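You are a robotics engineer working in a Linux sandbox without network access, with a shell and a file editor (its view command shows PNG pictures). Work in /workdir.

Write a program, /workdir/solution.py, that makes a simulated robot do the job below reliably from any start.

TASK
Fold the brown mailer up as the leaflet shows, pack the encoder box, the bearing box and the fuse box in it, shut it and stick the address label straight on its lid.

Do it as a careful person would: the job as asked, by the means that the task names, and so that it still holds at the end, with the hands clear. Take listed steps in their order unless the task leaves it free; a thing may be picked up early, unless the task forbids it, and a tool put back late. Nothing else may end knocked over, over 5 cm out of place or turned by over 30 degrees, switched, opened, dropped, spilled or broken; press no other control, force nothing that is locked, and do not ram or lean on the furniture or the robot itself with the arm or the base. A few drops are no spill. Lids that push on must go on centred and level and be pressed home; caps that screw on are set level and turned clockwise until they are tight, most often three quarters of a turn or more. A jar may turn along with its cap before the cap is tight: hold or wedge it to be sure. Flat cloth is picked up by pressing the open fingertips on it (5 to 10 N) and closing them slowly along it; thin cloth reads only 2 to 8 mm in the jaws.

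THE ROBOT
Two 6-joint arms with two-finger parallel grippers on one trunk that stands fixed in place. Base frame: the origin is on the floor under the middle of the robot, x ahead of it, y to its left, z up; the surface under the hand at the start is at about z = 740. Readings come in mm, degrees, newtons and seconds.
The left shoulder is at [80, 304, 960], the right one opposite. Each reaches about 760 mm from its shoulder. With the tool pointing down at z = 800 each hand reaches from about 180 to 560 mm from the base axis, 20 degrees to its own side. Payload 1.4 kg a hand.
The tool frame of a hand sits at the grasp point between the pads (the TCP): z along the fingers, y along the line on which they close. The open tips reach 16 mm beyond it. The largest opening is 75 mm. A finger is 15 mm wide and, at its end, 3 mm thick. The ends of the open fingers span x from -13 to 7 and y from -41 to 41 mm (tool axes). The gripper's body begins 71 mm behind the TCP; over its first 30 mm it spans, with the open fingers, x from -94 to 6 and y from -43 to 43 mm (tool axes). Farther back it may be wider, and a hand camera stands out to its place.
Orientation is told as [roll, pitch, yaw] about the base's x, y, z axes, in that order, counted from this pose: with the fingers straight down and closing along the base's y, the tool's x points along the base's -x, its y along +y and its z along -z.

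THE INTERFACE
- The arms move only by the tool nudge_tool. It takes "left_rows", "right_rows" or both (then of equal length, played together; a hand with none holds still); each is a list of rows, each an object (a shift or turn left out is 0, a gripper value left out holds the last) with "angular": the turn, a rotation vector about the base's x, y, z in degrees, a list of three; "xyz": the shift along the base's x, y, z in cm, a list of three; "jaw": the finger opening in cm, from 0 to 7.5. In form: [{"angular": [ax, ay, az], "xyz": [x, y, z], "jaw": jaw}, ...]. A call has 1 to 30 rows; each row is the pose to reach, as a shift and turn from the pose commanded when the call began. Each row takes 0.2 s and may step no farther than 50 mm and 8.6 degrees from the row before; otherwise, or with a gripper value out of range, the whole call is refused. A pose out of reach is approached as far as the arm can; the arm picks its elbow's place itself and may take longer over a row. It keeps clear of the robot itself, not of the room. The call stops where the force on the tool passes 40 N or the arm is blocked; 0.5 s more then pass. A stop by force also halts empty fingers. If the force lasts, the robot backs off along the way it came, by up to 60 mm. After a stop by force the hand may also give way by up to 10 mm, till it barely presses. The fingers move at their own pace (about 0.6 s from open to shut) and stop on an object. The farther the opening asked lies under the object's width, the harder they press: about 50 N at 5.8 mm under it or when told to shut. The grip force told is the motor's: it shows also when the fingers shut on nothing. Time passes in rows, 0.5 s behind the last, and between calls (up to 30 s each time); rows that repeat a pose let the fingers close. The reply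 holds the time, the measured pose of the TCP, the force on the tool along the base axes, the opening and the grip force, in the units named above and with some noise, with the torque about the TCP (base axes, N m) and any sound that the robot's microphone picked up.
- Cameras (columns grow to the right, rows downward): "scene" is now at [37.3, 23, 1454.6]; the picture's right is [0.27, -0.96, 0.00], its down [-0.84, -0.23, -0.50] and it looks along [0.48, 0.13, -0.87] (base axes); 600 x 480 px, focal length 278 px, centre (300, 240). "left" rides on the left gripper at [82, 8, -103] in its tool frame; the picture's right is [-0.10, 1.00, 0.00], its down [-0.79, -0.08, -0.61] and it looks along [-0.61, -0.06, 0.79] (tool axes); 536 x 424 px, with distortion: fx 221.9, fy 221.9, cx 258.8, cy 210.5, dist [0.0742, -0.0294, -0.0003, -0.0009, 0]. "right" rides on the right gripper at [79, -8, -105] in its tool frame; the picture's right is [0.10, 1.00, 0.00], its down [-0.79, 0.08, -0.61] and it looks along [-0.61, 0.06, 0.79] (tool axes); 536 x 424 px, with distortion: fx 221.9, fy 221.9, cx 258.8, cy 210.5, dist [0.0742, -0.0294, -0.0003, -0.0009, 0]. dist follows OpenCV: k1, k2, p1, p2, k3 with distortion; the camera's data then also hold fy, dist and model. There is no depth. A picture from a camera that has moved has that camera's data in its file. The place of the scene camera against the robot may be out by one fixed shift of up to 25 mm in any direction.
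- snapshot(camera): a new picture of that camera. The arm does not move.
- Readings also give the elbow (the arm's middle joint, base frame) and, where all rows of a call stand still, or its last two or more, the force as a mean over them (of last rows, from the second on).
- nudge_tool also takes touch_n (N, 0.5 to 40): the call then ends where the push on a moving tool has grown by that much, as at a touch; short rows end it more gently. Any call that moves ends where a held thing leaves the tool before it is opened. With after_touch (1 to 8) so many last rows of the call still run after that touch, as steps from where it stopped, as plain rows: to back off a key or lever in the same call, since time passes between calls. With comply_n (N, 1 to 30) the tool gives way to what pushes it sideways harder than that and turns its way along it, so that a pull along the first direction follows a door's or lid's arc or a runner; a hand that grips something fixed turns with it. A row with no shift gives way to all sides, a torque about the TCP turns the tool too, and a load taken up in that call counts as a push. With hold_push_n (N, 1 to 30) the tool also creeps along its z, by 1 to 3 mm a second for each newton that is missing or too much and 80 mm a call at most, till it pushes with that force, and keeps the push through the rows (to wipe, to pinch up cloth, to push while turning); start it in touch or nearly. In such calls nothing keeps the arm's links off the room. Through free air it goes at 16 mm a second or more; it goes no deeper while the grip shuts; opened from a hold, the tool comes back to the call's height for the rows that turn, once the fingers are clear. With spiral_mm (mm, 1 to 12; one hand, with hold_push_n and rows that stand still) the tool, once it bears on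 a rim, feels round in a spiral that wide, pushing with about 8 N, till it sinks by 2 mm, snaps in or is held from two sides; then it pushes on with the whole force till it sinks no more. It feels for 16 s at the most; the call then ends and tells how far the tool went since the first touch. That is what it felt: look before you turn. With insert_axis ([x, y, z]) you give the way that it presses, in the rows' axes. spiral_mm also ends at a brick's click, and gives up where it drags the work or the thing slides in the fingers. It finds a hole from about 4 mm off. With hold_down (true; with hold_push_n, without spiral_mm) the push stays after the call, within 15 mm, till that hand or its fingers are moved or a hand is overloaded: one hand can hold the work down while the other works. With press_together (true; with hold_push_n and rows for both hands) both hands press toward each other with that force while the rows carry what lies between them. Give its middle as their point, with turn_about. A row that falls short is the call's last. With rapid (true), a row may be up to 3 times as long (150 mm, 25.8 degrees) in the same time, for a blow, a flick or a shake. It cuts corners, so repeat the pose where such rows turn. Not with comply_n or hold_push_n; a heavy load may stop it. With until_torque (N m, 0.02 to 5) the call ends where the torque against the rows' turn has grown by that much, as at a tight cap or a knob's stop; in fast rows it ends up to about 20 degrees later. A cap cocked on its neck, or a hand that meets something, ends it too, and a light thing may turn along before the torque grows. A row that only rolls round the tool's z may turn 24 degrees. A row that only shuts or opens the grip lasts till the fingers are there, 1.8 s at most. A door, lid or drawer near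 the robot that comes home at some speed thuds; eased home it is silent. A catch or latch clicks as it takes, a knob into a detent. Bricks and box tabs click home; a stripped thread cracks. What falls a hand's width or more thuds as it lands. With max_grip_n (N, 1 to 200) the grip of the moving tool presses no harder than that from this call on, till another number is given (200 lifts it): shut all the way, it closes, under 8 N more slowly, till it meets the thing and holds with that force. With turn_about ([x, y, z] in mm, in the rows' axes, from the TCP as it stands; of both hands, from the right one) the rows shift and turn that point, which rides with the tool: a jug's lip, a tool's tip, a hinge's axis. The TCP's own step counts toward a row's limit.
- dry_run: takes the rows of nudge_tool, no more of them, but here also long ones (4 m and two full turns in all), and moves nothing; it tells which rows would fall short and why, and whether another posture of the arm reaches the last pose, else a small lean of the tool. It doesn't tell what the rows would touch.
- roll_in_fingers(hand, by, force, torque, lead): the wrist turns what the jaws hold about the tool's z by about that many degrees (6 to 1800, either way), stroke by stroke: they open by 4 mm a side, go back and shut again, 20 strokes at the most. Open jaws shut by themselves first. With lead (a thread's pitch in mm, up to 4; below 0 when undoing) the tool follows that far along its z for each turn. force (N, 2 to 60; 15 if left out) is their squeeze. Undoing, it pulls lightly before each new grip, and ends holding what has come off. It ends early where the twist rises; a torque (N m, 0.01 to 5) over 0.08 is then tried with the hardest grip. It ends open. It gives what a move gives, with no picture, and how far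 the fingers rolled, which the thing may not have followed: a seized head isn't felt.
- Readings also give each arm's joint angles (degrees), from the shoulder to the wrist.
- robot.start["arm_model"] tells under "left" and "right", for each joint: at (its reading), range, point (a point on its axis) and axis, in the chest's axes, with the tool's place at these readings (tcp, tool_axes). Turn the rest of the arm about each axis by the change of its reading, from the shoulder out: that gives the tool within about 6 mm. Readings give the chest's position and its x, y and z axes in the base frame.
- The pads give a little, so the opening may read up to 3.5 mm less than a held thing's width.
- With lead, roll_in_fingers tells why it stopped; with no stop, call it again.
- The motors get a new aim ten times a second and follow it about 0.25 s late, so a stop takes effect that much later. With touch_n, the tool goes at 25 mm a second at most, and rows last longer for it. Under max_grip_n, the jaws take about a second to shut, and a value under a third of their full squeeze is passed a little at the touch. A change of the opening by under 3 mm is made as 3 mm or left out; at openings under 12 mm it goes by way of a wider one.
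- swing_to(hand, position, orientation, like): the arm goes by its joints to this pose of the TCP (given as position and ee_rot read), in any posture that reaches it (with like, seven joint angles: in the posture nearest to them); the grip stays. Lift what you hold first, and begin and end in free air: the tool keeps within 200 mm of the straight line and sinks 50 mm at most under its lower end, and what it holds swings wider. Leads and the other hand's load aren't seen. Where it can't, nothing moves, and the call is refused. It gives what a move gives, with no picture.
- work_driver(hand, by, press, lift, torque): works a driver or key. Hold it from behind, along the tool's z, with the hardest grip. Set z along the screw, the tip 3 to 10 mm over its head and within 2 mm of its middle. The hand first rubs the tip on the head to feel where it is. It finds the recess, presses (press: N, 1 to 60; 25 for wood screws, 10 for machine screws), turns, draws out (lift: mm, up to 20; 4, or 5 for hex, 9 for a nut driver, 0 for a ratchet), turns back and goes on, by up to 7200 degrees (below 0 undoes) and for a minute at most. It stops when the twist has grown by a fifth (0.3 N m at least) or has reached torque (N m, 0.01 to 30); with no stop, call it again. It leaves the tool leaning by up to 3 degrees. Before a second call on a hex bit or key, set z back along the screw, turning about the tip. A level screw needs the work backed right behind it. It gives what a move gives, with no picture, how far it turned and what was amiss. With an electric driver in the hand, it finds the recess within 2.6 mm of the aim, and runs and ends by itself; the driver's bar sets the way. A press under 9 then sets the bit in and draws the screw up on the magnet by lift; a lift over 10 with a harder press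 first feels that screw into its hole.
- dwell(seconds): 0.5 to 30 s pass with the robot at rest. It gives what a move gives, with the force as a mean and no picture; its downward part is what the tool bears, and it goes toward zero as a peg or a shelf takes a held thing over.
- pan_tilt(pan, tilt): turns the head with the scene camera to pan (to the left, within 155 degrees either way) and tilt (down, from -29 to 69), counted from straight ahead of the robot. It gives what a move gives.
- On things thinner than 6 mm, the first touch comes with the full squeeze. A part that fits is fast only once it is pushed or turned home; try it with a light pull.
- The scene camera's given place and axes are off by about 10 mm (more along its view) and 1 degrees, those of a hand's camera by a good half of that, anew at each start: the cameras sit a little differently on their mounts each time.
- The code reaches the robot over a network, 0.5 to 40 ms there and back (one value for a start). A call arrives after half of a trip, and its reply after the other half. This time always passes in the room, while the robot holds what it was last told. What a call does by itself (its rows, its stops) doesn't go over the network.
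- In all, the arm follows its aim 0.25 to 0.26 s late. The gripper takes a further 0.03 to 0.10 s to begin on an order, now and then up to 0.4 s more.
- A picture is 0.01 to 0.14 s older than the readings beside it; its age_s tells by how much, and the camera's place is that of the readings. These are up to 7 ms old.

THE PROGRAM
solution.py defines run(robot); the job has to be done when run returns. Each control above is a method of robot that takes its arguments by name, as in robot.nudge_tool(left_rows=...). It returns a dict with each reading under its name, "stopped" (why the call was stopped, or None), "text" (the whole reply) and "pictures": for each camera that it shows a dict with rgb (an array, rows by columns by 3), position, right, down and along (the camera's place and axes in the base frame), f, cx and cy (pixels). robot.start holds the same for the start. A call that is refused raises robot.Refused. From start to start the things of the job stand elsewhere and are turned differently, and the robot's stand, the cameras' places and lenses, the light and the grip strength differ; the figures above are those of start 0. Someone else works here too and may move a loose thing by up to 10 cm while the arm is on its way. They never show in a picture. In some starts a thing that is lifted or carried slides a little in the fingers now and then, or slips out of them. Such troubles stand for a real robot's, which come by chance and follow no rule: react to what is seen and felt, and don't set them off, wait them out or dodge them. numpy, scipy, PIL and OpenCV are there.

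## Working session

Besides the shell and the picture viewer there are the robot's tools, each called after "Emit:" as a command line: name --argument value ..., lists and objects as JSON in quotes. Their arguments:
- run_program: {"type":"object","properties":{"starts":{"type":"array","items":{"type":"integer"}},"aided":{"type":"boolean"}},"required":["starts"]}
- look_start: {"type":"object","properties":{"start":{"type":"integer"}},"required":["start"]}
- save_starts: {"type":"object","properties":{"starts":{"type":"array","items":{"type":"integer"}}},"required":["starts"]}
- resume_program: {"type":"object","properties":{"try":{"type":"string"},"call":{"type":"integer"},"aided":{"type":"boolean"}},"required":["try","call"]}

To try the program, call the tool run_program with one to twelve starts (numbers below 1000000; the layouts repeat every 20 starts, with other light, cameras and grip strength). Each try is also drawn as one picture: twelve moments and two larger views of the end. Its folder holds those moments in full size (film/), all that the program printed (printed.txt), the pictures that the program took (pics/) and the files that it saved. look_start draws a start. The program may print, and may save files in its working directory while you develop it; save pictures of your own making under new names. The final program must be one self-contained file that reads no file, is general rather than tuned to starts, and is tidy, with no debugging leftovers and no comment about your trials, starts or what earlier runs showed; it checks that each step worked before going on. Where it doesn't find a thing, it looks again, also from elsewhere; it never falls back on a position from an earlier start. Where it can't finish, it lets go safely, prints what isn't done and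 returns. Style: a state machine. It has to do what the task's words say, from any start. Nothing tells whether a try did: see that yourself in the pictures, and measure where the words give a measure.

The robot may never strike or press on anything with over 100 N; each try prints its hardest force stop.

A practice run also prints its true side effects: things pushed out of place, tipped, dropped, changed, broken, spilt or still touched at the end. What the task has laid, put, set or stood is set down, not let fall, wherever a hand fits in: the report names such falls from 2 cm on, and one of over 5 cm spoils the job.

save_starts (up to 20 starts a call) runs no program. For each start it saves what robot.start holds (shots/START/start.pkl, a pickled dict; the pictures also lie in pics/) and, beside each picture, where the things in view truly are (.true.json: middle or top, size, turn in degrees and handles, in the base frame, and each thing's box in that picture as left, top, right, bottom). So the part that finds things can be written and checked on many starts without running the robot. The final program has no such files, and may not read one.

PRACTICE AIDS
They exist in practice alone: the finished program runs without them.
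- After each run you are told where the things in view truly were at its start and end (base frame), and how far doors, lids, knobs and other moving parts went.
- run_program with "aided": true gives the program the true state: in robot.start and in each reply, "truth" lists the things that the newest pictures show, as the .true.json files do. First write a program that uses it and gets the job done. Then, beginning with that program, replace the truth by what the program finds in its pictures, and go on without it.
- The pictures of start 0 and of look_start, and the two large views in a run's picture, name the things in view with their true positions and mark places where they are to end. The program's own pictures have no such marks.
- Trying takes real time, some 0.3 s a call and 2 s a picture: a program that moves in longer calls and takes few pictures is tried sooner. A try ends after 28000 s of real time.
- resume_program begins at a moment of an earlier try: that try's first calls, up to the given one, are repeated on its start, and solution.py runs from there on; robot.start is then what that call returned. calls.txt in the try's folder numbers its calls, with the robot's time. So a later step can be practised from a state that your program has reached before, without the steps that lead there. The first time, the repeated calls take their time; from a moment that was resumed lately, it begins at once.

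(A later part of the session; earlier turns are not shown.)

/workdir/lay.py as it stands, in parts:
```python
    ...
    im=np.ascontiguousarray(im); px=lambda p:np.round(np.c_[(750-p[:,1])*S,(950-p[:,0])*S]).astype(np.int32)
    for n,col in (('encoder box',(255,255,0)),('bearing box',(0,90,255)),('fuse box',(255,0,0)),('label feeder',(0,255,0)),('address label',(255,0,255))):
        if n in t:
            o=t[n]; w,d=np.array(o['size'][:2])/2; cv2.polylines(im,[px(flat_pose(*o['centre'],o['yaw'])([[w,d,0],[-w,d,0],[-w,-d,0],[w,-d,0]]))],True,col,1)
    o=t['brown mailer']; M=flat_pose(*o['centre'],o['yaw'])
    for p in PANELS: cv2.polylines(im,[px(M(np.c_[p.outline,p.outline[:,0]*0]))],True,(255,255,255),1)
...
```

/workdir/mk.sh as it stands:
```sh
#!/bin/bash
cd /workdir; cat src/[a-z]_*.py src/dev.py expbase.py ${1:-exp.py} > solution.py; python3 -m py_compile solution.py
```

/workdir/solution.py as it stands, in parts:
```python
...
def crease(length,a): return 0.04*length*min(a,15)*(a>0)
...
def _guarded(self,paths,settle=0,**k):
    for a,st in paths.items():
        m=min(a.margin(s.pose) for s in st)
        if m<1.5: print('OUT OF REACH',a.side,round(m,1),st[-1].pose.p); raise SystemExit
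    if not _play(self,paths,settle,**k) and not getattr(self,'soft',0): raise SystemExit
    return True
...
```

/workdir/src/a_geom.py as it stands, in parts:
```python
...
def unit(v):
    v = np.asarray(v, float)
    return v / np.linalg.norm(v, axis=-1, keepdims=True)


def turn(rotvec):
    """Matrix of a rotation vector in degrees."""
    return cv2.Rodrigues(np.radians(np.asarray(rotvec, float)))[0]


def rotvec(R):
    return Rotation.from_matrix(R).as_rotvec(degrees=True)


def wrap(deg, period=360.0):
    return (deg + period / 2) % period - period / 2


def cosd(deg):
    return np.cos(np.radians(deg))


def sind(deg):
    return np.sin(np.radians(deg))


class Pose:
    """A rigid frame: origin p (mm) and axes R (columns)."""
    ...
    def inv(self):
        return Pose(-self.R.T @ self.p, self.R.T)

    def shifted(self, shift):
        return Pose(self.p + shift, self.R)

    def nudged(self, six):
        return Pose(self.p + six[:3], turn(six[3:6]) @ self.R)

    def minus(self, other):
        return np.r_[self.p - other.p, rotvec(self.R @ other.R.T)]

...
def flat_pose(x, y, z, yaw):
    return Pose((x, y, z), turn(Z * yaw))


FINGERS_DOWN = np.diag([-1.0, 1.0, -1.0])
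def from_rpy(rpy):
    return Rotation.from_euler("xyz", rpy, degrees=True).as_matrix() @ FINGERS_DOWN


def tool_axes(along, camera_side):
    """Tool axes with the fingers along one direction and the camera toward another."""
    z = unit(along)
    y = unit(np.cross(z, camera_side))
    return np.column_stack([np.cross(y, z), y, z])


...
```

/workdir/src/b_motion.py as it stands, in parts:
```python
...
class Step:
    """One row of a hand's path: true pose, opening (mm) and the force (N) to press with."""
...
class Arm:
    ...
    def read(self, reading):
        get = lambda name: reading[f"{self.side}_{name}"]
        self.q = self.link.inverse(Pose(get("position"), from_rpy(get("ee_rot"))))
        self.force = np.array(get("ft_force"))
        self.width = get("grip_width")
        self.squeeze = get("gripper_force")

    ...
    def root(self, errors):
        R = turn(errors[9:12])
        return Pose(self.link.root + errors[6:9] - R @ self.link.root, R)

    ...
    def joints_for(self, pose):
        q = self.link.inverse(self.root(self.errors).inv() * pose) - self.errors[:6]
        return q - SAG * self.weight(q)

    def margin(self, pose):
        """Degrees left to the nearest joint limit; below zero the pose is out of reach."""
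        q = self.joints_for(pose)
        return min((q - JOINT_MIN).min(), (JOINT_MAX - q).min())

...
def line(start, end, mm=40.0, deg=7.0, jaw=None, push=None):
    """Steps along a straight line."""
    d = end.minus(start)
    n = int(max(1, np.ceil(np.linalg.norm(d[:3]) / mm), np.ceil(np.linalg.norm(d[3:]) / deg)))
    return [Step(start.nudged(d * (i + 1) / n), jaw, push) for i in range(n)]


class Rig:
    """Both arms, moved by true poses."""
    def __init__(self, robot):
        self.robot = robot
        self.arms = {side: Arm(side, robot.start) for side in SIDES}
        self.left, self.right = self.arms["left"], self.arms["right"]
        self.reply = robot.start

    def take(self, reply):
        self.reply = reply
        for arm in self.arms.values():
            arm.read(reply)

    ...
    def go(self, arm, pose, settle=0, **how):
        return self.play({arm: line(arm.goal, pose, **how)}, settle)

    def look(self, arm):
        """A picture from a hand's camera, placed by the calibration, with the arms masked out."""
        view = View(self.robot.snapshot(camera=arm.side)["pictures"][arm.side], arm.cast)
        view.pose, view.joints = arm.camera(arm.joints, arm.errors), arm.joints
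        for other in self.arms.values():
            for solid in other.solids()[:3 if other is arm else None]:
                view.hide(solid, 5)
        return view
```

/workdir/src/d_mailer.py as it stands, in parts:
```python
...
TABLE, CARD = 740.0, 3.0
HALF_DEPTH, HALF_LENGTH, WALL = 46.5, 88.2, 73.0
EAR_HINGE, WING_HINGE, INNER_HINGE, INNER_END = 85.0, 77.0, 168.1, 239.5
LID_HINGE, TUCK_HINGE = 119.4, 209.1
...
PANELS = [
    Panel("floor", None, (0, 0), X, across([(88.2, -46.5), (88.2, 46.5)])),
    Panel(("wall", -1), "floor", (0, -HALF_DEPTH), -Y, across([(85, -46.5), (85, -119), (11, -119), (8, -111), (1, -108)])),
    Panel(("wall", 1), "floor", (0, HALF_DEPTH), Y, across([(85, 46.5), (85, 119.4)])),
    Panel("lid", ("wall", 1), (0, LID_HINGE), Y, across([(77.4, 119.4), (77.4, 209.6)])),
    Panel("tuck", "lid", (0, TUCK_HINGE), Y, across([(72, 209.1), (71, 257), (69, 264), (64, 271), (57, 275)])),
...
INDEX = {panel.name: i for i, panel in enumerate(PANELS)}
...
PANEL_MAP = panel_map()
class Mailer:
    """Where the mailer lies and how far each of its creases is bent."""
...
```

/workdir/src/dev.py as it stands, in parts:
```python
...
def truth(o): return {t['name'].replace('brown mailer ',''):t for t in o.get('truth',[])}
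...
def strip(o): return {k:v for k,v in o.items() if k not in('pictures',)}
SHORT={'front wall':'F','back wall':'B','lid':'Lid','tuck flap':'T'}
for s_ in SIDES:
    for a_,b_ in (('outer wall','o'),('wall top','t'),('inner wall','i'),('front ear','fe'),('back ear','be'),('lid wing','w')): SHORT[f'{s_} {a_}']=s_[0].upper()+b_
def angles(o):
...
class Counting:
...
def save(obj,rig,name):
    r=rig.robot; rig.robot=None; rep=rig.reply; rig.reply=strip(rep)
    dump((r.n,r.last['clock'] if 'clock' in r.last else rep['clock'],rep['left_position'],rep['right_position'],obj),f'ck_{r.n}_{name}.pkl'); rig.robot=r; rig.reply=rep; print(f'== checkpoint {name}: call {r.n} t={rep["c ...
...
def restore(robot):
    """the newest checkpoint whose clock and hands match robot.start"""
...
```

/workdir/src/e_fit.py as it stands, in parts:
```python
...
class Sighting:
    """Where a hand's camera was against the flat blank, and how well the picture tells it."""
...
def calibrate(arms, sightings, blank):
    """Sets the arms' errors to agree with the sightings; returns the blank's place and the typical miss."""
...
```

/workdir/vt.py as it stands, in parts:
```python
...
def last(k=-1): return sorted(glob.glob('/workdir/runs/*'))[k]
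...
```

View /workdir/v/a.png

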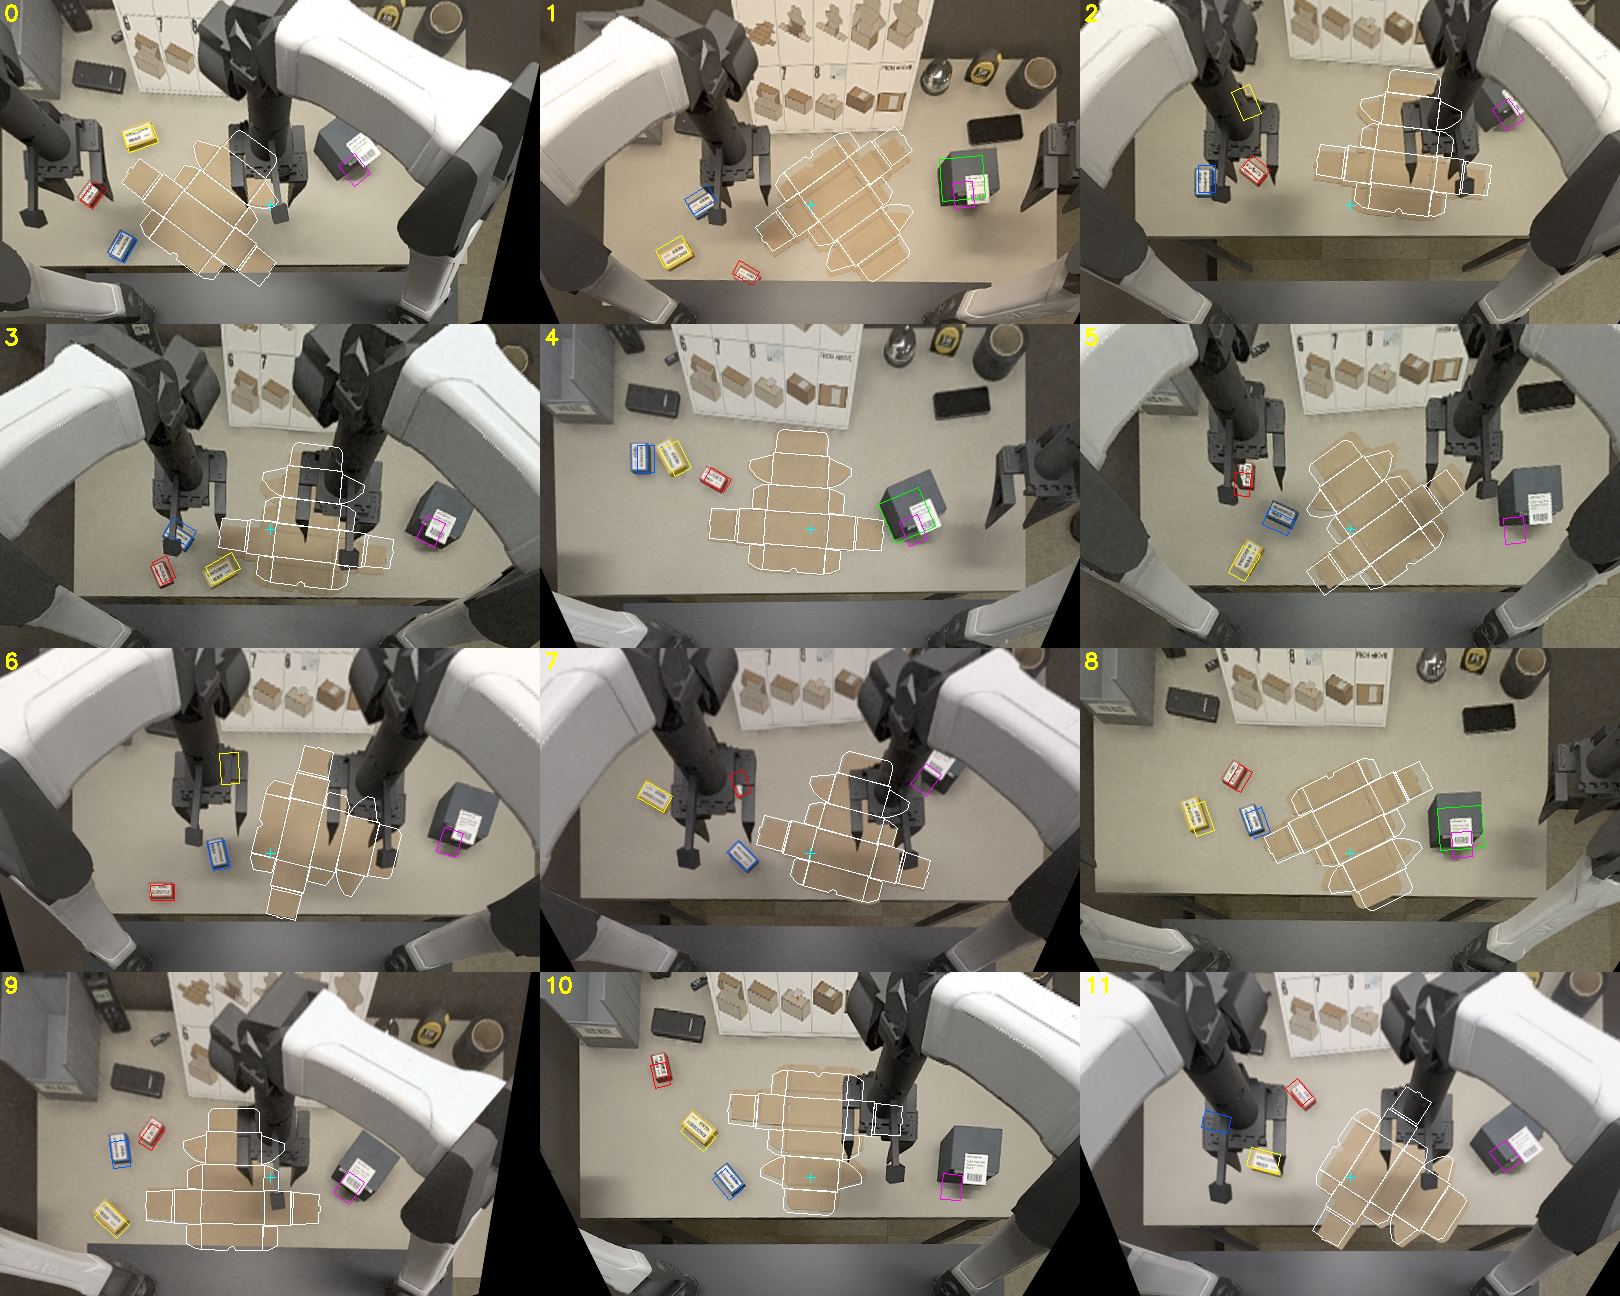

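View /workdir/v/b.png

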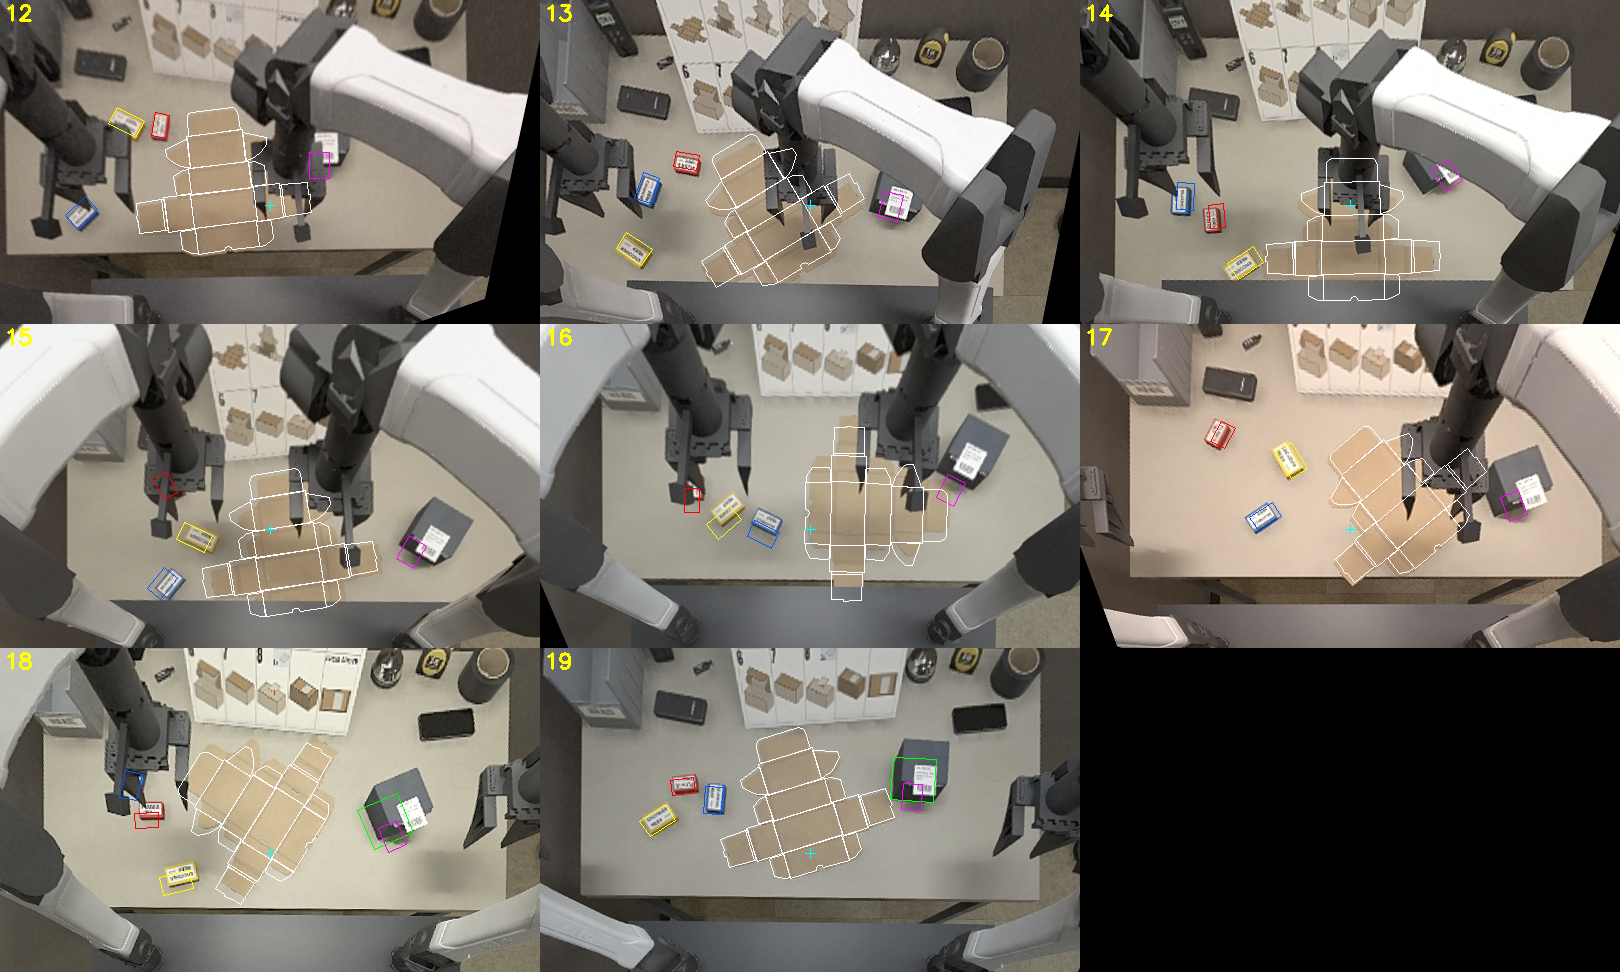

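```bash
cd /workdir && cp expbase.py old/expbase1.py
python3 - <<'EOF'
s=open('src/b_motion.py').read()
s=s.replace('''    def look(self, arm):''','''    def reach(self, arm, pose, jaw=None):
        """Through free air to a pose: up, across and down."""
        start = arm.goal
        high = max(start.p[2], pose.p[2], self.headroom)
        over = [p.shifted(Z * (high - p.p[2])) for p in (start, pose)]
        self.play({arm: line(start, over[0]) + line(*over, jaw=jaw) + line(over[1], pose)})

    def look(self, arm):''').replace('''        self.reply = robot.start

''','''        self.reply = robot.start
        self.headroom = 850.0

''')
open('src/b_motion.py','w').write(s)
EOF
cat > src/f_work.py <<'EOF'

# ------------------------------------------------------- working on the card

TIP = np.array([1.0, 0, 16])        # the middle of the fingers' ends
OUTER, INNER = 1, -1
CREASE = 0.6                        # N mm with which each millimetre of a crease resists


def ray(angle):
    """The direction of a flap that is bent by this angle, as (inward, up)."""
    return np.array([-cosd(angle), sind(angle)])


def blend(keys, rows):
    """Rows of numbers that lead evenly from each key to the next."""
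    keys = np.array(keys, float)
    return [a + (b - a) * (i + 1) / rows for a, b in zip(keys, keys[1:]) for i in range(rows)]


class Bench:
    """One hand's work across a crease of the mailer, told as (inward, up) from a point on the crease.

    The fingers close in that plane. The hand is the one whose camera then faces the robot."""

    def __init__(self, rig, mailer, hinge, out, camera_side):
        self.rig, self.origin = rig, mailer.pose([*hinge, -CARD / 2])
        self.axes = np.array([-mailer.pose.R @ out, Z])
        self.camera_side = mailer.pose.R @ camera_side
        self.arm, self.other = (rig.left, rig.right)[::1 if np.cross(out, camera_side)[2] > 0 else -1]

    def hand(self, at, lean, width=0.0, pad=OUTER):
        """The tool's pose with one pad's end at a point and the hand's top leaning outward."""
        R = tool_axes(np.array([sind(lean), -cosd(lean)]) @ self.axes, self.camera_side)
        middle = np.asarray(at) + pad * width / 2 * np.array([cosd(lean), sind(lean)])
        return Pose(self.origin + middle @ self.axes - R @ TIP, R)

    def pad(self, pad):
        """Where one pad's end is now."""
        pose = self.arm.pose
        across = self.axes @ pose.R[:, 1]
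        return self.axes @ (pose(TIP) - self.origin) - pad * self.arm.width / 2 * across * np.sign(across[0])

    def step(self, at, lean, width=0.0, pad=OUTER, jaw=None, push=(0, 0)):
        return Step(self.hand(at, lean, width, pad), jaw, np.asarray(push, float) @ self.axes)

    def play(self, steps, settle=1, **options):
        return self.rig.play({self.arm: steps}, settle, **options)

    def enter(self, step, drop=30, jaw=0):
        above = step.pose.shifted(Z * drop)
        self.rig.reach(self.arm, above, jaw)
        self.play(line(above, step.pose, mm=12))

    def rise(self, height=40):
        self.play(line(self.arm.goal, self.arm.goal.shifted(Z * height), mm=20), 0)

    def hold(self, inward, lean, aside=0.0, force=22):
        """The other hand presses the card down with its closed fingers, leaning away."""
        pose = self.hand((inward, CARD / 2), -lean).shifted(self.camera_side * aside)
        self.rig.reach(self.other, pose.shifted(Z * 25), 0)
        steps = line(pose.shifted(Z * 25), pose.shifted(-3 * Z), mm=8)
        self.rig.play({self.other: steps + [Step(steps[-1].pose, push=-Z * force * k) for k in (0.5, 1)]}, 1)

    def let_go(self):
        pose = self.other.pose
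        self.rig.play({self.other: [Step(pose)] + line(pose, pose.shifted(Z * 30))})

    def crack(self, length, width, tilt=42, force=22):
        """Breaks a flat crease: one pad takes the flap's edge, the other presses inside the crease, the hand tips inward."""
        table = -CARD / 2
        outer = lambda gap, lean=7, up=0, **how: self.step((-length - gap, table + up), lean, width, **how)
        self.enter(outer(8, up=12), jaw=width)
        self.play(line(self.arm.goal, outer(8).pose, mm=5) + [outer(8, push=(0, -3))]
                  + [outer(gap, push=(2.5, -2.5)) for gap in (4, 0, -3, -4)])
        gap = -length - self.pad(OUTER)[0]
        self.play([outer(gap, lean, push=(0, -force * k)) for lean, k in ((5, 0.15), (3, 0.2), (2.3, 0.35), (2.3, 0.5))])
        at = np.array([self.pad(INNER)[0], CARD / 2])
        inner = lambda lean, width, k, jaw=None, off=(0, 0): self.step(at + off, lean, width, INNER, jaw, (0, -force * k))
        self.play([inner(2.3, width, 0.7, width - 4), inner(1.3, width - 1, 1), inner(0.3, width - 1, 1),
                   inner(-0.7, width - 2, 1, width - 11)], 2, max_grip_n=8)
        at[0], held = self.pad(INNER)[0], self.arm.width
        self.play([inner(-lean, held, 1) for lean in np.linspace(3, tilt, 12)])
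        loose = min(self.arm.width + 3.5, 75)
        self.play([inner(-tilt, self.arm.width, 0.35)], 0)
        self.play([inner(-tilt, loose, 0.2, loose), inner(-tilt, loose, 0, off=(0, 2)), inner(-tilt, loose, 0, off=(-2, 6))]
                  + [inner(-tilt + 4 * i, loose, 0, off=(-2 - 2 * i, 6 + 13 * i)) for i in (1, 2, 3)], 0, max_grip_n=200)

    def behind(self, angle, radius, lean, push=0.0, base=(0, 0)):
        """The closed fingers' ends on the back of a flap."""
        at = base + ray(angle) * radius - ray(angle + 90) * (CARD / 2 + 3)
        return self.step(np.maximum(at, [-999, 2.5]), lean, jaw=0, push=ray(angle + 90) * push)

    def sweep(self, keys, crease, rows=5):
        """Turns a cracked flap with the closed fingers; the keys are (angle, radius, lean)."""
        self.enter(self.behind(*keys[0]))
        rows = np.array([keys[0]] + blend(keys, rows))
        self.play([self.behind(*row, 1.2 * CREASE * crease / row[1] * (row[0] > last[0])) for last, row in zip(rows, rows[1:])])


def fold_wing(rig, mailer, s):
    bench = Bench(rig, mailer, (s * WING_HINGE, 170.5), s * X, -Y)
    if mailer["wing", s] < 10:
        bench.crack(63.7, 69)
    bench.hold(92, 30, aside=8)
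    bench.sweep([(0, 82, 40), (0, 46, 40), (45, 42, 40), (90, 40, 38), (135, 36, 32), (178, 34, 30)], 80)
    bench.play([bench.behind(180, 34, 30, 5)], 2)
    bench.play([bench.behind(*row) for row in blend([(180, 34, 30), (130, 36, 32), (80, 42, 35)], 4)], 0)
    bench.rise()
    bench.let_go()


def fold_ear(rig, mailer, s, e):
    bench = Bench(rig, mailer, (s * EAR_HINGE, e * 80), s * X, -Y)
    if mailer["ear", s, e] < 10:
        bench.crack(41.7, 52)
    bench.hold(115, 25)
    bench.sweep([(0, 60, 40), (0, 34, 40), (45, 31, 40), (85, 30, 35), (115, 30, 30)], 68)
    bench.play([bench.behind(*row) for row in blend([(115, 30, 30), (45, 34, 35)], 4)], 0)
    bench.rise()
    bench.let_go()


def fold_tuck(rig, mailer):
    bench = Bench(rig, mailer, (-15, TUCK_HINGE), Y, -X)
    if mailer["tuck"] < 10:
        bench.crack(65.9, 70)
    bench.hold(72, 36)
    bench.sweep([(0, 84, 40), (0, 50, 40), (45, 48, 40), (90, 44, 40), (135, 38, 36), (178, 32, 34)], 144)
    bench.play([bench.behind(180, 32, 34, 7)], 2)
    bench.play([bench.behind(*row) for row in blend([(180, 32, 34), (130, 36, 34), (80, 42, 35)], 4)], 0)
    bench.rise()
    bench.let_go()


def raise_back(rig, mailer, top=80):
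    """Lifts the lid by the foot of its standing tuck, which bends the back wall's crease."""
    bench = Bench(rig, mailer, (-15, HALF_DEPTH), Y, -X)
    length = TUCK_HINGE - HALF_DEPTH + CARD / 2 + 3
    at = lambda angle, gap, along, lift: bench.step(
        ray(angle) * (length + gap) + ray(angle + 90) * 5, 25, jaw=0, push=-ray(angle) * along + ray(angle + 90) * lift)
    bench.hold(60, 25)
    bench.enter(at(0, 12, 0, 0))
    bench.play([at(0, gap, along, 0) for gap, along in ((6, 0), (1, 1), (0, 2), (0, 3))])
    for part in np.split(np.linspace(3, top, 20), 4):
        bench.play([at(angle, 0, 3, 0.7) for angle in part])
    rest = 0.6 * (top - 15)
    bench.play([at(angle, 0, 2, 0) for angle in np.linspace(top, rest, 7)[1:]] + [at(rest, gap, 0, 0) for gap in (4, 12, 25)])
    bench.let_go()


def raise_front(rig, mailer, top=88):
    bench = Bench(rig, mailer, (-30, -HALF_DEPTH), -Y, -X)
    if mailer["wall", -1] < 10:
        bench.crack(72.5, 75)
    bench.hold(45, 15, force=18)
    bench.sweep([(0, 90, 40), (0, 60, 40), (45, 58, 42), (top, 58, 42)], 170)
    bench.play([bench.behind(*row) for row in blend([(top, 58, 42), (35, 62, 42), (25, 85, 42)], 3)], 0)
    bench.rise()
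    bench.let_go()
EOF
cat > expbase.py <<'EOF'
import inspect
def quick_cal(rig,blank):
    park={a:Pose([330,-a.link.sign*330,930],from_rpy([0,-10,0])) for a in rig.arms.values()}
    rig.play({a:line(a.goal,park[a]) for a in park}); S=[]
    for a in park:
        s=-a.link.sign
        for yaw,tx,ty,d in ((0,0,0,290),(-45,0,-25,230),(-100,15,0,290),(-90,-30,-15,200),(-20,-35,0,230),(30,0,-15,260),(0,-10,10,190)):
            R=turn([tx*s,ty,0])@turn(Z*s*yaw)@FINGERS_DOWN
            cam=blank.pose([0,30,0])-R@unit([-.3,0,.95])*d; P=Pose(cam-R@[82,0,-103],R)
            P.p[2]=max(P.p[2],815)
            while a.margin(P)<4: P=Pose(P.p+unit(a.link.root-P.p)*[3,3,0],turn(np.cross(P.R[:,2],unit((P.p-a.link.root)*[1,1,0])))@P.R)
            rig.go(a,P,settle=2); v=rig.look(a); v.doubt=np.array([12.]*3+[4.]*3); S.append(Sighting(a,v,blank))
        rig.go(a,park[a],settle=0)
        a.cast=float(np.median([x.view.cast for x in S if x.arm is a]))
    print([x.agreeing for x in S])
    B,e=calibrate(list(park),[x for x in S if x.agreeing>70],blank); print('cal',B.place,e)
    for a in park: print(a.errors)
    return B
def to_truth(rig,B,M):
    G=M*B.pose.inv()
    for a in rig.arms.values():
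        T=G*a.root(a.errors); a.errors[9:12]=rotvec(T.R); a.errors[6:9]=T(a.link.root)-a.link.root; a.goal=a.pose
def resume(robot):
    n,obj=restore(robot); robot=Counting(robot,n); rig=obj[0]; rig.robot=robot; rig.take(robot.start); rig.soft=0
    for a in rig.arms.values():
        if not hasattr(a,'heading'): a.heading=np.zeros(6)
    if not hasattr(rig,'headroom'): rig.headroom=850.
    return (robot,)+tuple(obj)
PARK=lambda a:Pose([330,-a.link.sign*330,930],from_rpy([0,-10,0]))
TRUE={('wall',-1):'front wall',('wall',1):'back wall','lid':'lid','tuck':'tuck flap'}
for s_,n_ in((-1,'left'),(1,'right')): TRUE.update({('outer',s_):n_+' outer wall',('top',s_):n_+' wall top',('inner',s_):n_+' inner wall',('ear',s_,-1):n_+' front ear',('ear',s_,1):n_+' back ear',('wing',s_):n_+' lid wing'})
def now(rig,snap=False):
    o=rig.robot.snapshot(camera='scene') if snap else rig.robot.last
    t=truth(o); A=getattr(rig,'A',np.zeros(len(PANELS))).copy(); P=getattr(rig,'P',None)
    if 'brown mailer' in t: m=t['brown mailer']; P=[m['centre'][0],m['centre'][1],m['yaw']]; rig.tilt=m['tilt']
    for n,k in TRUE.items():
        if k in t: A[INDEX[n]]=t[k]['now']
    rig.A,rig.P=A,P; return Mailer(P,A)
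def state(rig,only=False):
    m=now(rig); old=getattr(rig,'shown',np.zeros(len(PANELS))); rig.shown=np.where((np.abs(m.angles-old)>.9)|(not only),m.angles,old)
    return f'M{np.round(m.place)} '+(f't{rig.tilt:.0f} ' if getattr(rig,'tilt',0)>.9 else '')+' '.join(f'{SHORT[k]}={m[n]:.0f}' for n,k in TRUE.items() if (abs(m[n]-old[INDEX[n]])>.9 if only else abs(m[n])>.6))
_play=Rig.play
def _shown(self,paths,settle=0,**k):
    fs=[f for f in inspect.stack(0)[1:5] if f.function not in('play','go')]; tag=fs[0].function
    for a,st in paths.items():
        m=min(a.margin(s.pose) for s in st)
        if m<1: print('OUT OF REACH',tag,a.side,round(m,1),st[-1].pose.p,[a.joints_for(s.pose) for s in st if a.margin(s.pose)==m][0]); raise SystemExit
    ok=_play(self,paths,settle,**k); M=now(self).pose
    if tag not in QUIET or not ok:
        print(f'[{self.robot.n}] {tag}: '+''.join(f'{a.side[0]}{M.inv()(a.pose(TIP))} e{a.pose.minus(a.goal)[:3]@M.R} w{a.width:.0f} ' for a in paths)+state(self,True))
    if not ok and not self.soft: raise SystemExit
    return ok
QUIET={'reach','rise'}
Rig.play=_shown
def done(rig,name,*extra,snap=True):
    now(rig,snap); print('##',name,state(rig)); save((rig,)+extra,rig,name)
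def park(rig,*arms):
    for a in arms or rig.arms.values(): rig.reach(a,PARK(a))
def run(robot):
    try: main(robot)
    except SystemExit: print('aborted')
DEEP=cv2.distanceTransform((PANEL_MAP>=0).astype('u1'),cv2.DIST_L2,5)/2
def depth(p): i=np.clip((np.asarray(p)[...,:2]+300)*2,0,1199).astype(int); return DEEP[i[...,1],i[...,0]]
def upright(arm,p,lean=10,back=8):
    R=turn(X*lean*arm.link.sign)@turn(-Y*back)@FINGERS_DOWN; return Pose(p-R@TIP,R)
def drag(rig,m,to,N=7):
    T=flat_pose(to[0],to[1],743,to[2]); d=T.minus(m.pose); n=int(max(abs(d[5])/5,np.linalg.norm(d[:3])/14))+1
    way=[m.pose.nudged(d*k/n) for k in range(n+1)]
    g=np.array([(u,v,0) for u in range(-230,231,10) for v in range(-110,271,10)],float); g=g[depth(g)>16]
    mid=way[n//2]; c=mid([0,25,0]); pts={}
    for a in (rig.left,rig.right):
        want=c+Y*-a.link.sign*125; want[0]=np.clip(want[0],330,430)
        pts[a]=g[np.argmin(np.linalg.norm(mid(g)-want,axis=1))]
    tr={a:[upright(a,w(pts[a])) for w in way] for a in pts}
    rig.play({a:line(a.goal,t[0].shifted(Z*70),jaw=0) for a,t in tr.items()})
    rig.play({a:line(a.goal,t[0].shifted(Z*12))+line(t[0].shifted(Z*12),t[0].shifted(-Z*2),mm=6)+[Step(t[0].shifted(-Z*2),push=-Z*N)] for a,t in tr.items()},settle=1)
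    rig.play({a:[Step(q.shifted(-Z*2),push=-Z*N+unit(q.p-p.p)*N*.5) for p,q in zip(t,t[1:])] for a,t in tr.items()},settle=1)
    rig.play({a:[Step(a.pose,push=-Z*N)]*2+[Step(a.pose)]+line(a.pose,a.pose.shifted(Z*70)) for a in tr})
BOXES={'encoder box':(85,52),'bearing box':(75,48),'fuse box':(65,42)}
def above(arm,p,yaw,lean=0):
    az=np.degrees(np.arctan2(*(p-arm.link.root)[1::-1])); yaw=az+wrap(yaw-az,180)
    R=turn(Z*yaw)@FINGERS_DOWN; P=Pose(p-R@TIP,R); way=unit((p-arm.link.root)*[1,1,0])
    for t in range(0,41,2):
        Rt=turn(np.cross(way,Z)*t)@R; P=Pose(p-Rt@TIP,Rt)
        if min(arm.margin(P),arm.margin(P.shifted(Z*60)))>3: break
    return P
def pick(rig,arm,name):
    t=truth(rig.robot.snapshot(camera='scene'))[name]; P=above(arm,np.array([*t['centre'][:2],743.]),t['yaw'])
    rig.play({arm:line(arm.goal,P.shifted(Z*60),jaw=75)+line(P.shifted(Z*60),P,mm=15)},settle=1)
    rig.play({arm:[Step(P,jaw=BOXES[name][1]+6)]*2}); rig.play({arm:[Step(P,jaw=0)]},settle=4,max_grip_n=15); print('picked',name,arm.width,arm.squeeze)
    rig.go(arm,P.shifted(Z*60),mm=20); return P
def put(rig,arm,P):
    rig.play({arm:line(arm.goal,P.shifted(Z*50))+line(P.shifted(Z*50),P.shifted(-Z*2),mm=12)},settle=1)
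    rig.play({arm:[Step(P,jaw=min(75,arm.width+15))]*2+line(P,P.shifted(Z*60),mm=20)},max_grip_n=200)
def carry(rig,arm,at,cam,to,w=40):
    """pinches a standing panel at mailer point `at`"""
    M=now(rig).pose; R=tool_axes(-Z,cam); G=Pose(np.array(at,float)-R@TIP,R); H=M*G
    rig.reach(arm,H.shifted(Z*45),w); rig.play({arm:line(arm.goal,H,mm=15)},settle=1)
    rig.play({arm:[Step(H,jaw=j) for j in (w*.6,w*.3,0)]},settle=2,max_grip_n=200)
    T=flat_pose(to[0],to[1],743,to[2]); d=T.minus(M); n=int(max(abs(d[5])/6,np.linalg.norm(d[:3])/20))+1
    rig.play({arm:[Step((M.nudged(d*(k+1)/n)*G).shifted(Z*1)) for k in range(n)]},settle=1)
    H=arm.goal; rig.play({arm:[Step(H,jaw=j) for j in (12,25,w)]+line(H,H.shifted(Z*50),mm=20)})
EOF
cat > exp.py <<'EOF'
def main(robot):
    robot,rig,*_=resume(robot); L,R=rig.left,rig.right
    print(state(rig)); park(rig)
    P=pick(rig,L,'fuse box'); put(rig,L,above(L,np.array([330,530,743.]),-155)); park(rig,L)
    drag(rig,now(rig,1),(300,90,-90)); done(rig,'dragged')
    fold_wing(rig,now(rig),-1); done(rig,'lw')
    fold_wing(rig,now(rig),1); done(rig,'rw')
EOF
./mk.sh
```

```text
(no output)
```

Emit:
resume_program --try "051_start4" --call 39 --aided true

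```text
start 4: the program ran to its end; ended at 91 s after 14 calls; force stops 0; side effects: parcel front is still touched; parcel left back ear is still touched; picture: runs/088_start4/film.png
truly, at the start (base frame, mm): brown mailer middle [381.0, 39.0, 741.0], turned -94.0 degrees; encoder box middle [578.0, 373.0, 748.0], turned 28.0 degrees; brown mailer inside top [385.0, 39.0, 743.0], turned -94.0 degrees; bearing box middle [576.0, 457.0, 748.0], turned 180.0 degrees; fuse box middle [517.0, 258.0, 748.0], turned -120.0 degrees; address label middle [377.0, -287.0, 815.0], turned -67.0 degrees; label feeder middle [420.0, -268.0, 777.0], turned -67.0 degrees; brown mailer right inner wall middle [368.0, -165.0, 741.0], turned to -0.0 degrees (shut 90.0, open 0.0); brown mailer right wall top middle [371.0, -126.0, 741.0], turned to -0.0 degrees (shut 90.0, open 0.0); brown mailer right outer wall middle [373.0, -86.0, 741.0], turned to -0.0 degrees (shut 90.0, open 0.0); brown mailer right front ear middle [293.0, -61.0, 741.0], turned to -0.0 degrees (shut 90.0, open 0.0); brown mailer right back ear middle [456.0, -71.0, 741.0], turned to 0.0 degrees (shut 90.0, open 0.0); brown mailer left inner wall middle [394.0, 242.0, 741.0], turned to -0.0 degrees (shut 90.0, open 0.0); brown mailer right lid wing middle [537.0, -74.0, 741.0], turned to 0.0 degrees (shut 90.0, open 0.0)
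truly, at the end (base frame, mm): brown mailer middle [342.0, 67.0, 741.0], turned -58.0 degrees; encoder box middle [578.0, 373.0, 748.0], turned 28.0 degrees; brown mailer inside top [345.0, 69.0, 743.0], turned -58.0 degrees; bearing box middle [576.0, 457.0, 748.0], turned 180.0 degrees; fuse box middle [326.0, 531.0, 748.0], turned -160.0 degrees; address label middle [377.0, -287.0, 815.0], turned -67.0 degrees; brown mailer right front ear middle [328.0, -66.0, 742.0], turned to 0.1 degrees (shut 90.0, open 0.0); brown mailer left back ear middle [356.0, 199.0, 741.0], turned to -0.0 degrees (shut 90.0, open 0.0); brown mailer left lid wing middle [426.0, 240.0, 742.0], turned to 0.4 degrees (shut 90.0, open 0.0); brown mailer front wall middle [272.0, 23.0, 741.0], turned to 0.0 degrees (shut 90.0, open 0.0); brown mailer right outer wall middle [408.0, -40.0, 742.0], turned to 0.0 degrees (shut 90.0, open 0.0); brown mailer back wall middle [413.0, 110.0, 741.0], turned to -0.0 degrees (shut 90.0, open 0.0); brown mailer left outer wall middle [276.0, 173.0, 742.0], turned to 0.0 degrees (shut 90.0, open 0.0); brown mailer lid middle [482.0, 153.0, 742.0], turned to 0.1 degrees (shut 90.0, open 0.0); brown mailer right wall top middle [428.0, -74.0, 742.0], turned to 0.0 degrees (shut 90.0, open 0.0); brown mailer left wall top middle [255.0, 207.0, 742.0], turned to -0.0 degrees (shut 90.0, open 0.0)
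truly, parts that move: brown mailer right inner wall turns from 90 (shut) to 0 (open) degrees: -0 at the start, -0 to -0 on the way, -0 at the end; brown mailer right wall top turns from 90 (shut) to 0 (open) degrees: -0 at the start, -0 to 0.2 on the way, 0 at the end; brown mailer right outer wall turns from 90 (shut) to 0 (open) degrees: -0 at the start, -0 to -0 on the way, 0 at the end; brown mailer right front ear turns from 90 (shut) to 0 (open) degrees: -0 at the start, -0 to 0.1 on the way, 0.1 at the end; brown mailer right back ear turns from 90 (shut) to 0 (open) degrees: 0 at the start, 0 to 0.2 on the way, 0.2 at the end; brown mailer left inner wall turns from 90 (shut) to 0 (open) degrees: -0 at the start, -0 to -0 on the way, -0 at the end; brown mailer right lid wing turns from 90 (shut) to 0 (open) degrees: 0 at the start, 0 to 0.2 on the way, 0.2 at the end; brown mailer left wall top turns from 90 (shut) to 0 (open) degrees: -0 at the start, -0 to -0 on the way, -0 at the end
restored /workdir/runs/051_start4/ck_39_spun.pkl 0.2
M[379.  60. -12.] 
[43] pick: l[-43.2 301.9  -0.6] e[-2.7 -1.7 -0.6] w75 M[379.  60. -13.] 
[44] pick: l[-34.1 298.8  -0.9] e[-1.  -2.2 -0.9] w48 M[383.  63. -11.] 
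[45] pick: l[-33.1 300.9  -2. ] e[ 0.2 -1.3 -2. ] w44 M[383.  62. -11.] 
picked fuse box 43.6 9.9
[46] pick: l[-30.5 302.3  59.6] e[ 2.6  0.1 -0.4] w44 M[383.  62. -11.] 
[47] put: l[-144.7  450.2   -0.9] e[-3.4  1.   1.1] w43 M[383.  62. -11.] 
[48] put: l[-138.3  450.2   60.8] e[2.9 0.8 0.8] w58 M[383.  62. -11.] 
[51] drag: l[-89.3  98.9  68.8] e[ 0.6 -1.1 -1.2] w0 r[ 96.2 -68.2  68.6] e[-3.8  1.9 -1.4] w0 M[383.  62. -11.] 
[52] drag: l[-88.1  99.8   1. ] e[ 1.9 -0.2  3. ] w0 r[ 96.4 -68.7  -1.3] e[-3.5  1.3  0.7] w0 M[383.  62. -11.] 
call cut short: None ["right hand out of reach, approached as far as the arm can: row 11 (row 11: the arm would meet the robot's body; short by 14.0 mm and 0.0 degrees)"]
[53] drag: l[-90.4 108.3  -0.3] e[0. 0. 0.] w0 r[ 79.2 -84.6  -0.7] e[0. 0. 0.] w0 M[342.  67. -58.] 
aborted
```

```bash
cd /workdir && cat > exp.py <<'EOF'
def main(robot):
    robot=Counting(robot); rig=Rig(robot); rig.soft=0; L,R=rig.left,rig.right
    m=now(rig); QUIET.add('quick_cal'); B=quick_cal(rig,m); to_truth(rig,B,m.pose); done(rig,'cal')
    P=pick(rig,L,'fuse box'); put(rig,L,above(L,np.array([330,530,743.]),-155)); park(rig,L)
    drag(rig,now(rig,1),(280,70,-90)); done(rig,'dragged')
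    fold_wing(rig,now(rig),-1); done(rig,'lw')
    fold_wing(rig,now(rig),1); done(rig,'rw')
EOF
./mk.sh
```

```text
(no output)
```

Emit:
run_program --starts '[4]' --aided true

```text
start 4: the program ran to its end; ended at 69 s after 44 calls; force stops 0; side effects: parcel right side is still touched; parcel left side is still touched; picture: runs/089_start4/film.png
truly, at the start (base frame, mm): brown mailer middle [381.0, 39.0, 741.0], turned -94.0 degrees; encoder box middle [578.0, 373.0, 748.0], turned 28.0 degrees; brown mailer inside top [385.0, 39.0, 743.0], turned -94.0 degrees; bearing box middle [576.0, 457.0, 748.0], turned 180.0 degrees; fuse box middle [517.0, 258.0, 748.0], turned -120.0 degrees; address label middle [377.0, -287.0, 815.0], turned -67.0 degrees; label feeder middle [420.0, -268.0, 777.0], turned -67.0 degrees; brown mailer right inner wall middle [368.0, -165.0, 741.0], turned to -0.0 degrees (shut 90.0, open 0.0); brown mailer right wall top middle [371.0, -126.0, 741.0], turned to -0.0 degrees (shut 90.0, open 0.0); brown mailer right outer wall middle [373.0, -86.0, 741.0], turned to -0.0 degrees (shut 90.0, open 0.0); brown mailer right front ear middle [293.0, -61.0, 741.0], turned to -0.0 degrees (shut 90.0, open 0.0); brown mailer right back ear middle [456.0, -71.0, 741.0], turned to 0.0 degrees (shut 90.0, open 0.0); brown mailer left inner wall middle [394.0, 242.0, 741.0], turned to -0.0 degrees (shut 90.0, open 0.0); brown mailer right lid wing middle [537.0, -74.0, 741.0], turned to 0.0 degrees (shut 90.0, open 0.0)
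truly, at the end (base frame, mm): brown mailer middle [295.0, 62.0, 741.0], turned -91.0 degrees; encoder box middle [578.0, 373.0, 748.0], turned 28.0 degrees; brown mailer inside top [299.0, 62.0, 743.0], turned -91.0 degrees; bearing box middle [576.0, 457.0, 748.0], turned 180.0 degrees; fuse box middle [323.0, 530.0, 748.0], turned -154.0 degrees; address label middle [377.0, -287.0, 815.0], turned -67.0 degrees; brown mailer left outer wall middle [297.0, 187.0, 741.0], turned to -0.0 degrees (shut 90.0, open 0.0); brown mailer right outer wall middle [294.0, -63.0, 741.0], turned to -0.0 degrees (shut 90.0, open 0.0); brown mailer left wall top middle [297.0, 227.0, 741.0], turned to 0.3 degrees (shut 90.0, open 0.0); brown mailer right wall top middle [293.0, -103.0, 741.0], turned to 0.3 degrees (shut 90.0, open 0.0); brown mailer right back ear middle [375.0, -44.0, 742.0], turned to 0.1 degrees (shut 90.0, open 0.0); brown mailer left back ear middle [378.0, 167.0, 742.0], turned to 0.1 degrees (shut 90.0, open 0.0); brown mailer left inner wall middle [298.0, 266.0, 742.0], turned to -0.0 degrees (shut 90.0, open 0.0); brown mailer right inner wall middle [293.0, -141.0, 742.0], turned to -0.0 degrees (shut 90.0, open 0.0); brown mailer left front ear middle [215.0, 169.0, 742.0], turned to 0.1 degrees (shut 90.0, open 0.0); brown mailer right front ear middle [213.0, -42.0, 742.0], turned to 0.1 degrees (shut 90.0, open 0.0)
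truly, parts that move: brown mailer right inner wall turns from 90 (shut) to 0 (open) degrees: -0 at the start, -0 to -0 on the way, -0 at the end; brown mailer right wall top turns from 90 (shut) to 0 (open) degrees: -0 at the start, -0 to 0.3 on the way, 0.3 at the end; brown mailer right outer wall turns from 90 (shut) to 0 (open) degrees: -0 at the start, -0 to -0 on the way, -0 at the end; brown mailer right front ear turns from 90 (shut) to 0 (open) degrees: -0 at the start, -0 to 0.1 on the way, 0.1 at the end; brown mailer right back ear turns from 90 (shut) to 0 (open) degrees: 0 at the start, 0 to 0.1 on the way, 0.1 at the end; brown mailer left inner wall turns from 90 (shut) to 0 (open) degrees: -0 at the start, -0 to -0 on the way, -0 at the end; brown mailer right lid wing turns from 90 (shut) to 0 (open) degrees: 0 at the start, 0 to 0 on the way, 0 at the end; brown mailer left wall top turns from 90 (shut) to 0 (open) degrees: -0 at the start, -0 to 0.3 on the way, 0.3 at the end
[257, 218, 229, 189, 226, 257, 108, 255, 201, 240, 180, 232, 230, 107]
cal [377.5  38.7 -93.7] 0.6566650317038438
[  0.6   0.    0.2  -3.7   1.1  -0.8 -17.7   0.3   0.6  -0.2  -0.9  -0.    5.7   6.   -4.    0.1   0.1  -0.4]
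[-0.1  0.3  0.1  5.1 -0.6 -1.  18.6 -0.3 -4.9 -0.2 -1.  -0.   4.  -1.7  0.5  0.3  0.  -0.2]
## cal M[381.  39. -94.] 
== checkpoint cal: call 32 t=47.1
[34] pick: l[-229.1  119.4   -2.5] e[-1.  -0.9 -2.5] w75 M[381.  39. -94.] 
[35] pick: l[-228.1  118.5   -4. ] e[-0.1 -1.8 -4. ] w48 M[381.  39. -94.] 
[36] pick: l[-228.1  119.1   -3.8] e[-0.1 -1.2 -3.8] w42 M[381.  39. -94.] 
picked fuse box 41.5 14.1
[37] pick: l[-229.   123.    61.3] e[-1.   2.4  1.3] w42 M[381.  39. -94.] 
[38] put: l[-487.2  -88.4   -1.9] e[-1.  -3.1  0.1] w42 M[381.  39. -94.] 
[39] put: l[-487.7  -82.8   61.3] e[-1.2  2.2  1.3] w56 M[381.  39. -94.] 
[42] drag: l[-118.9   19.3   67.7] e[ 1.2 -0.7 -2.2] w0 r[120.8  25.4  68.8] e[ 0.8 -4.4 -1.1] w0 M[381.  39. -94.] 
[43] drag: l[-119.7   22.1    1. ] e[0.4 2.  3. ] w0 r[119.2  27.9  -0.6] e[-0.7 -2.   1.4] w0 M[381.  39. -94.] 
call cut short: None ["right hand out of reach, approached as far as the arm can: row 8 (row 8: the arm would meet the robot's body; short by 8.0 mm and 0.0 degrees)"]
[44] drag: l[-125.6   11.6   -0.1] e[0. 0. 0.] w0 r[117.   20.5  -0.6] e[0. 0. 0.] w0 M[295.  62. -91.] 
aborted
```

```bash
cd /workdir && sed -i 's/np.clip(want\[0\],330,430)/np.clip(want[0],385,430)/' expbase.py && cat > exp.py <<'EOF'
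def main(robot):
    robot,rig,*_=resume(robot); L,R=rig.left,rig.right
    P=pick(rig,L,'fuse box'); put(rig,L,above(L,np.array([330,530,743.]),-155)); park(rig,L)
    drag(rig,now(rig,1),(280,70,-90)); done(rig,'dragged')
    fold_wing(rig,now(rig),-1); done(rig,'lw')
    fold_wing(rig,now(rig),1); done(rig,'rw')
EOF
./mk.sh
```

```text
(no output)
```

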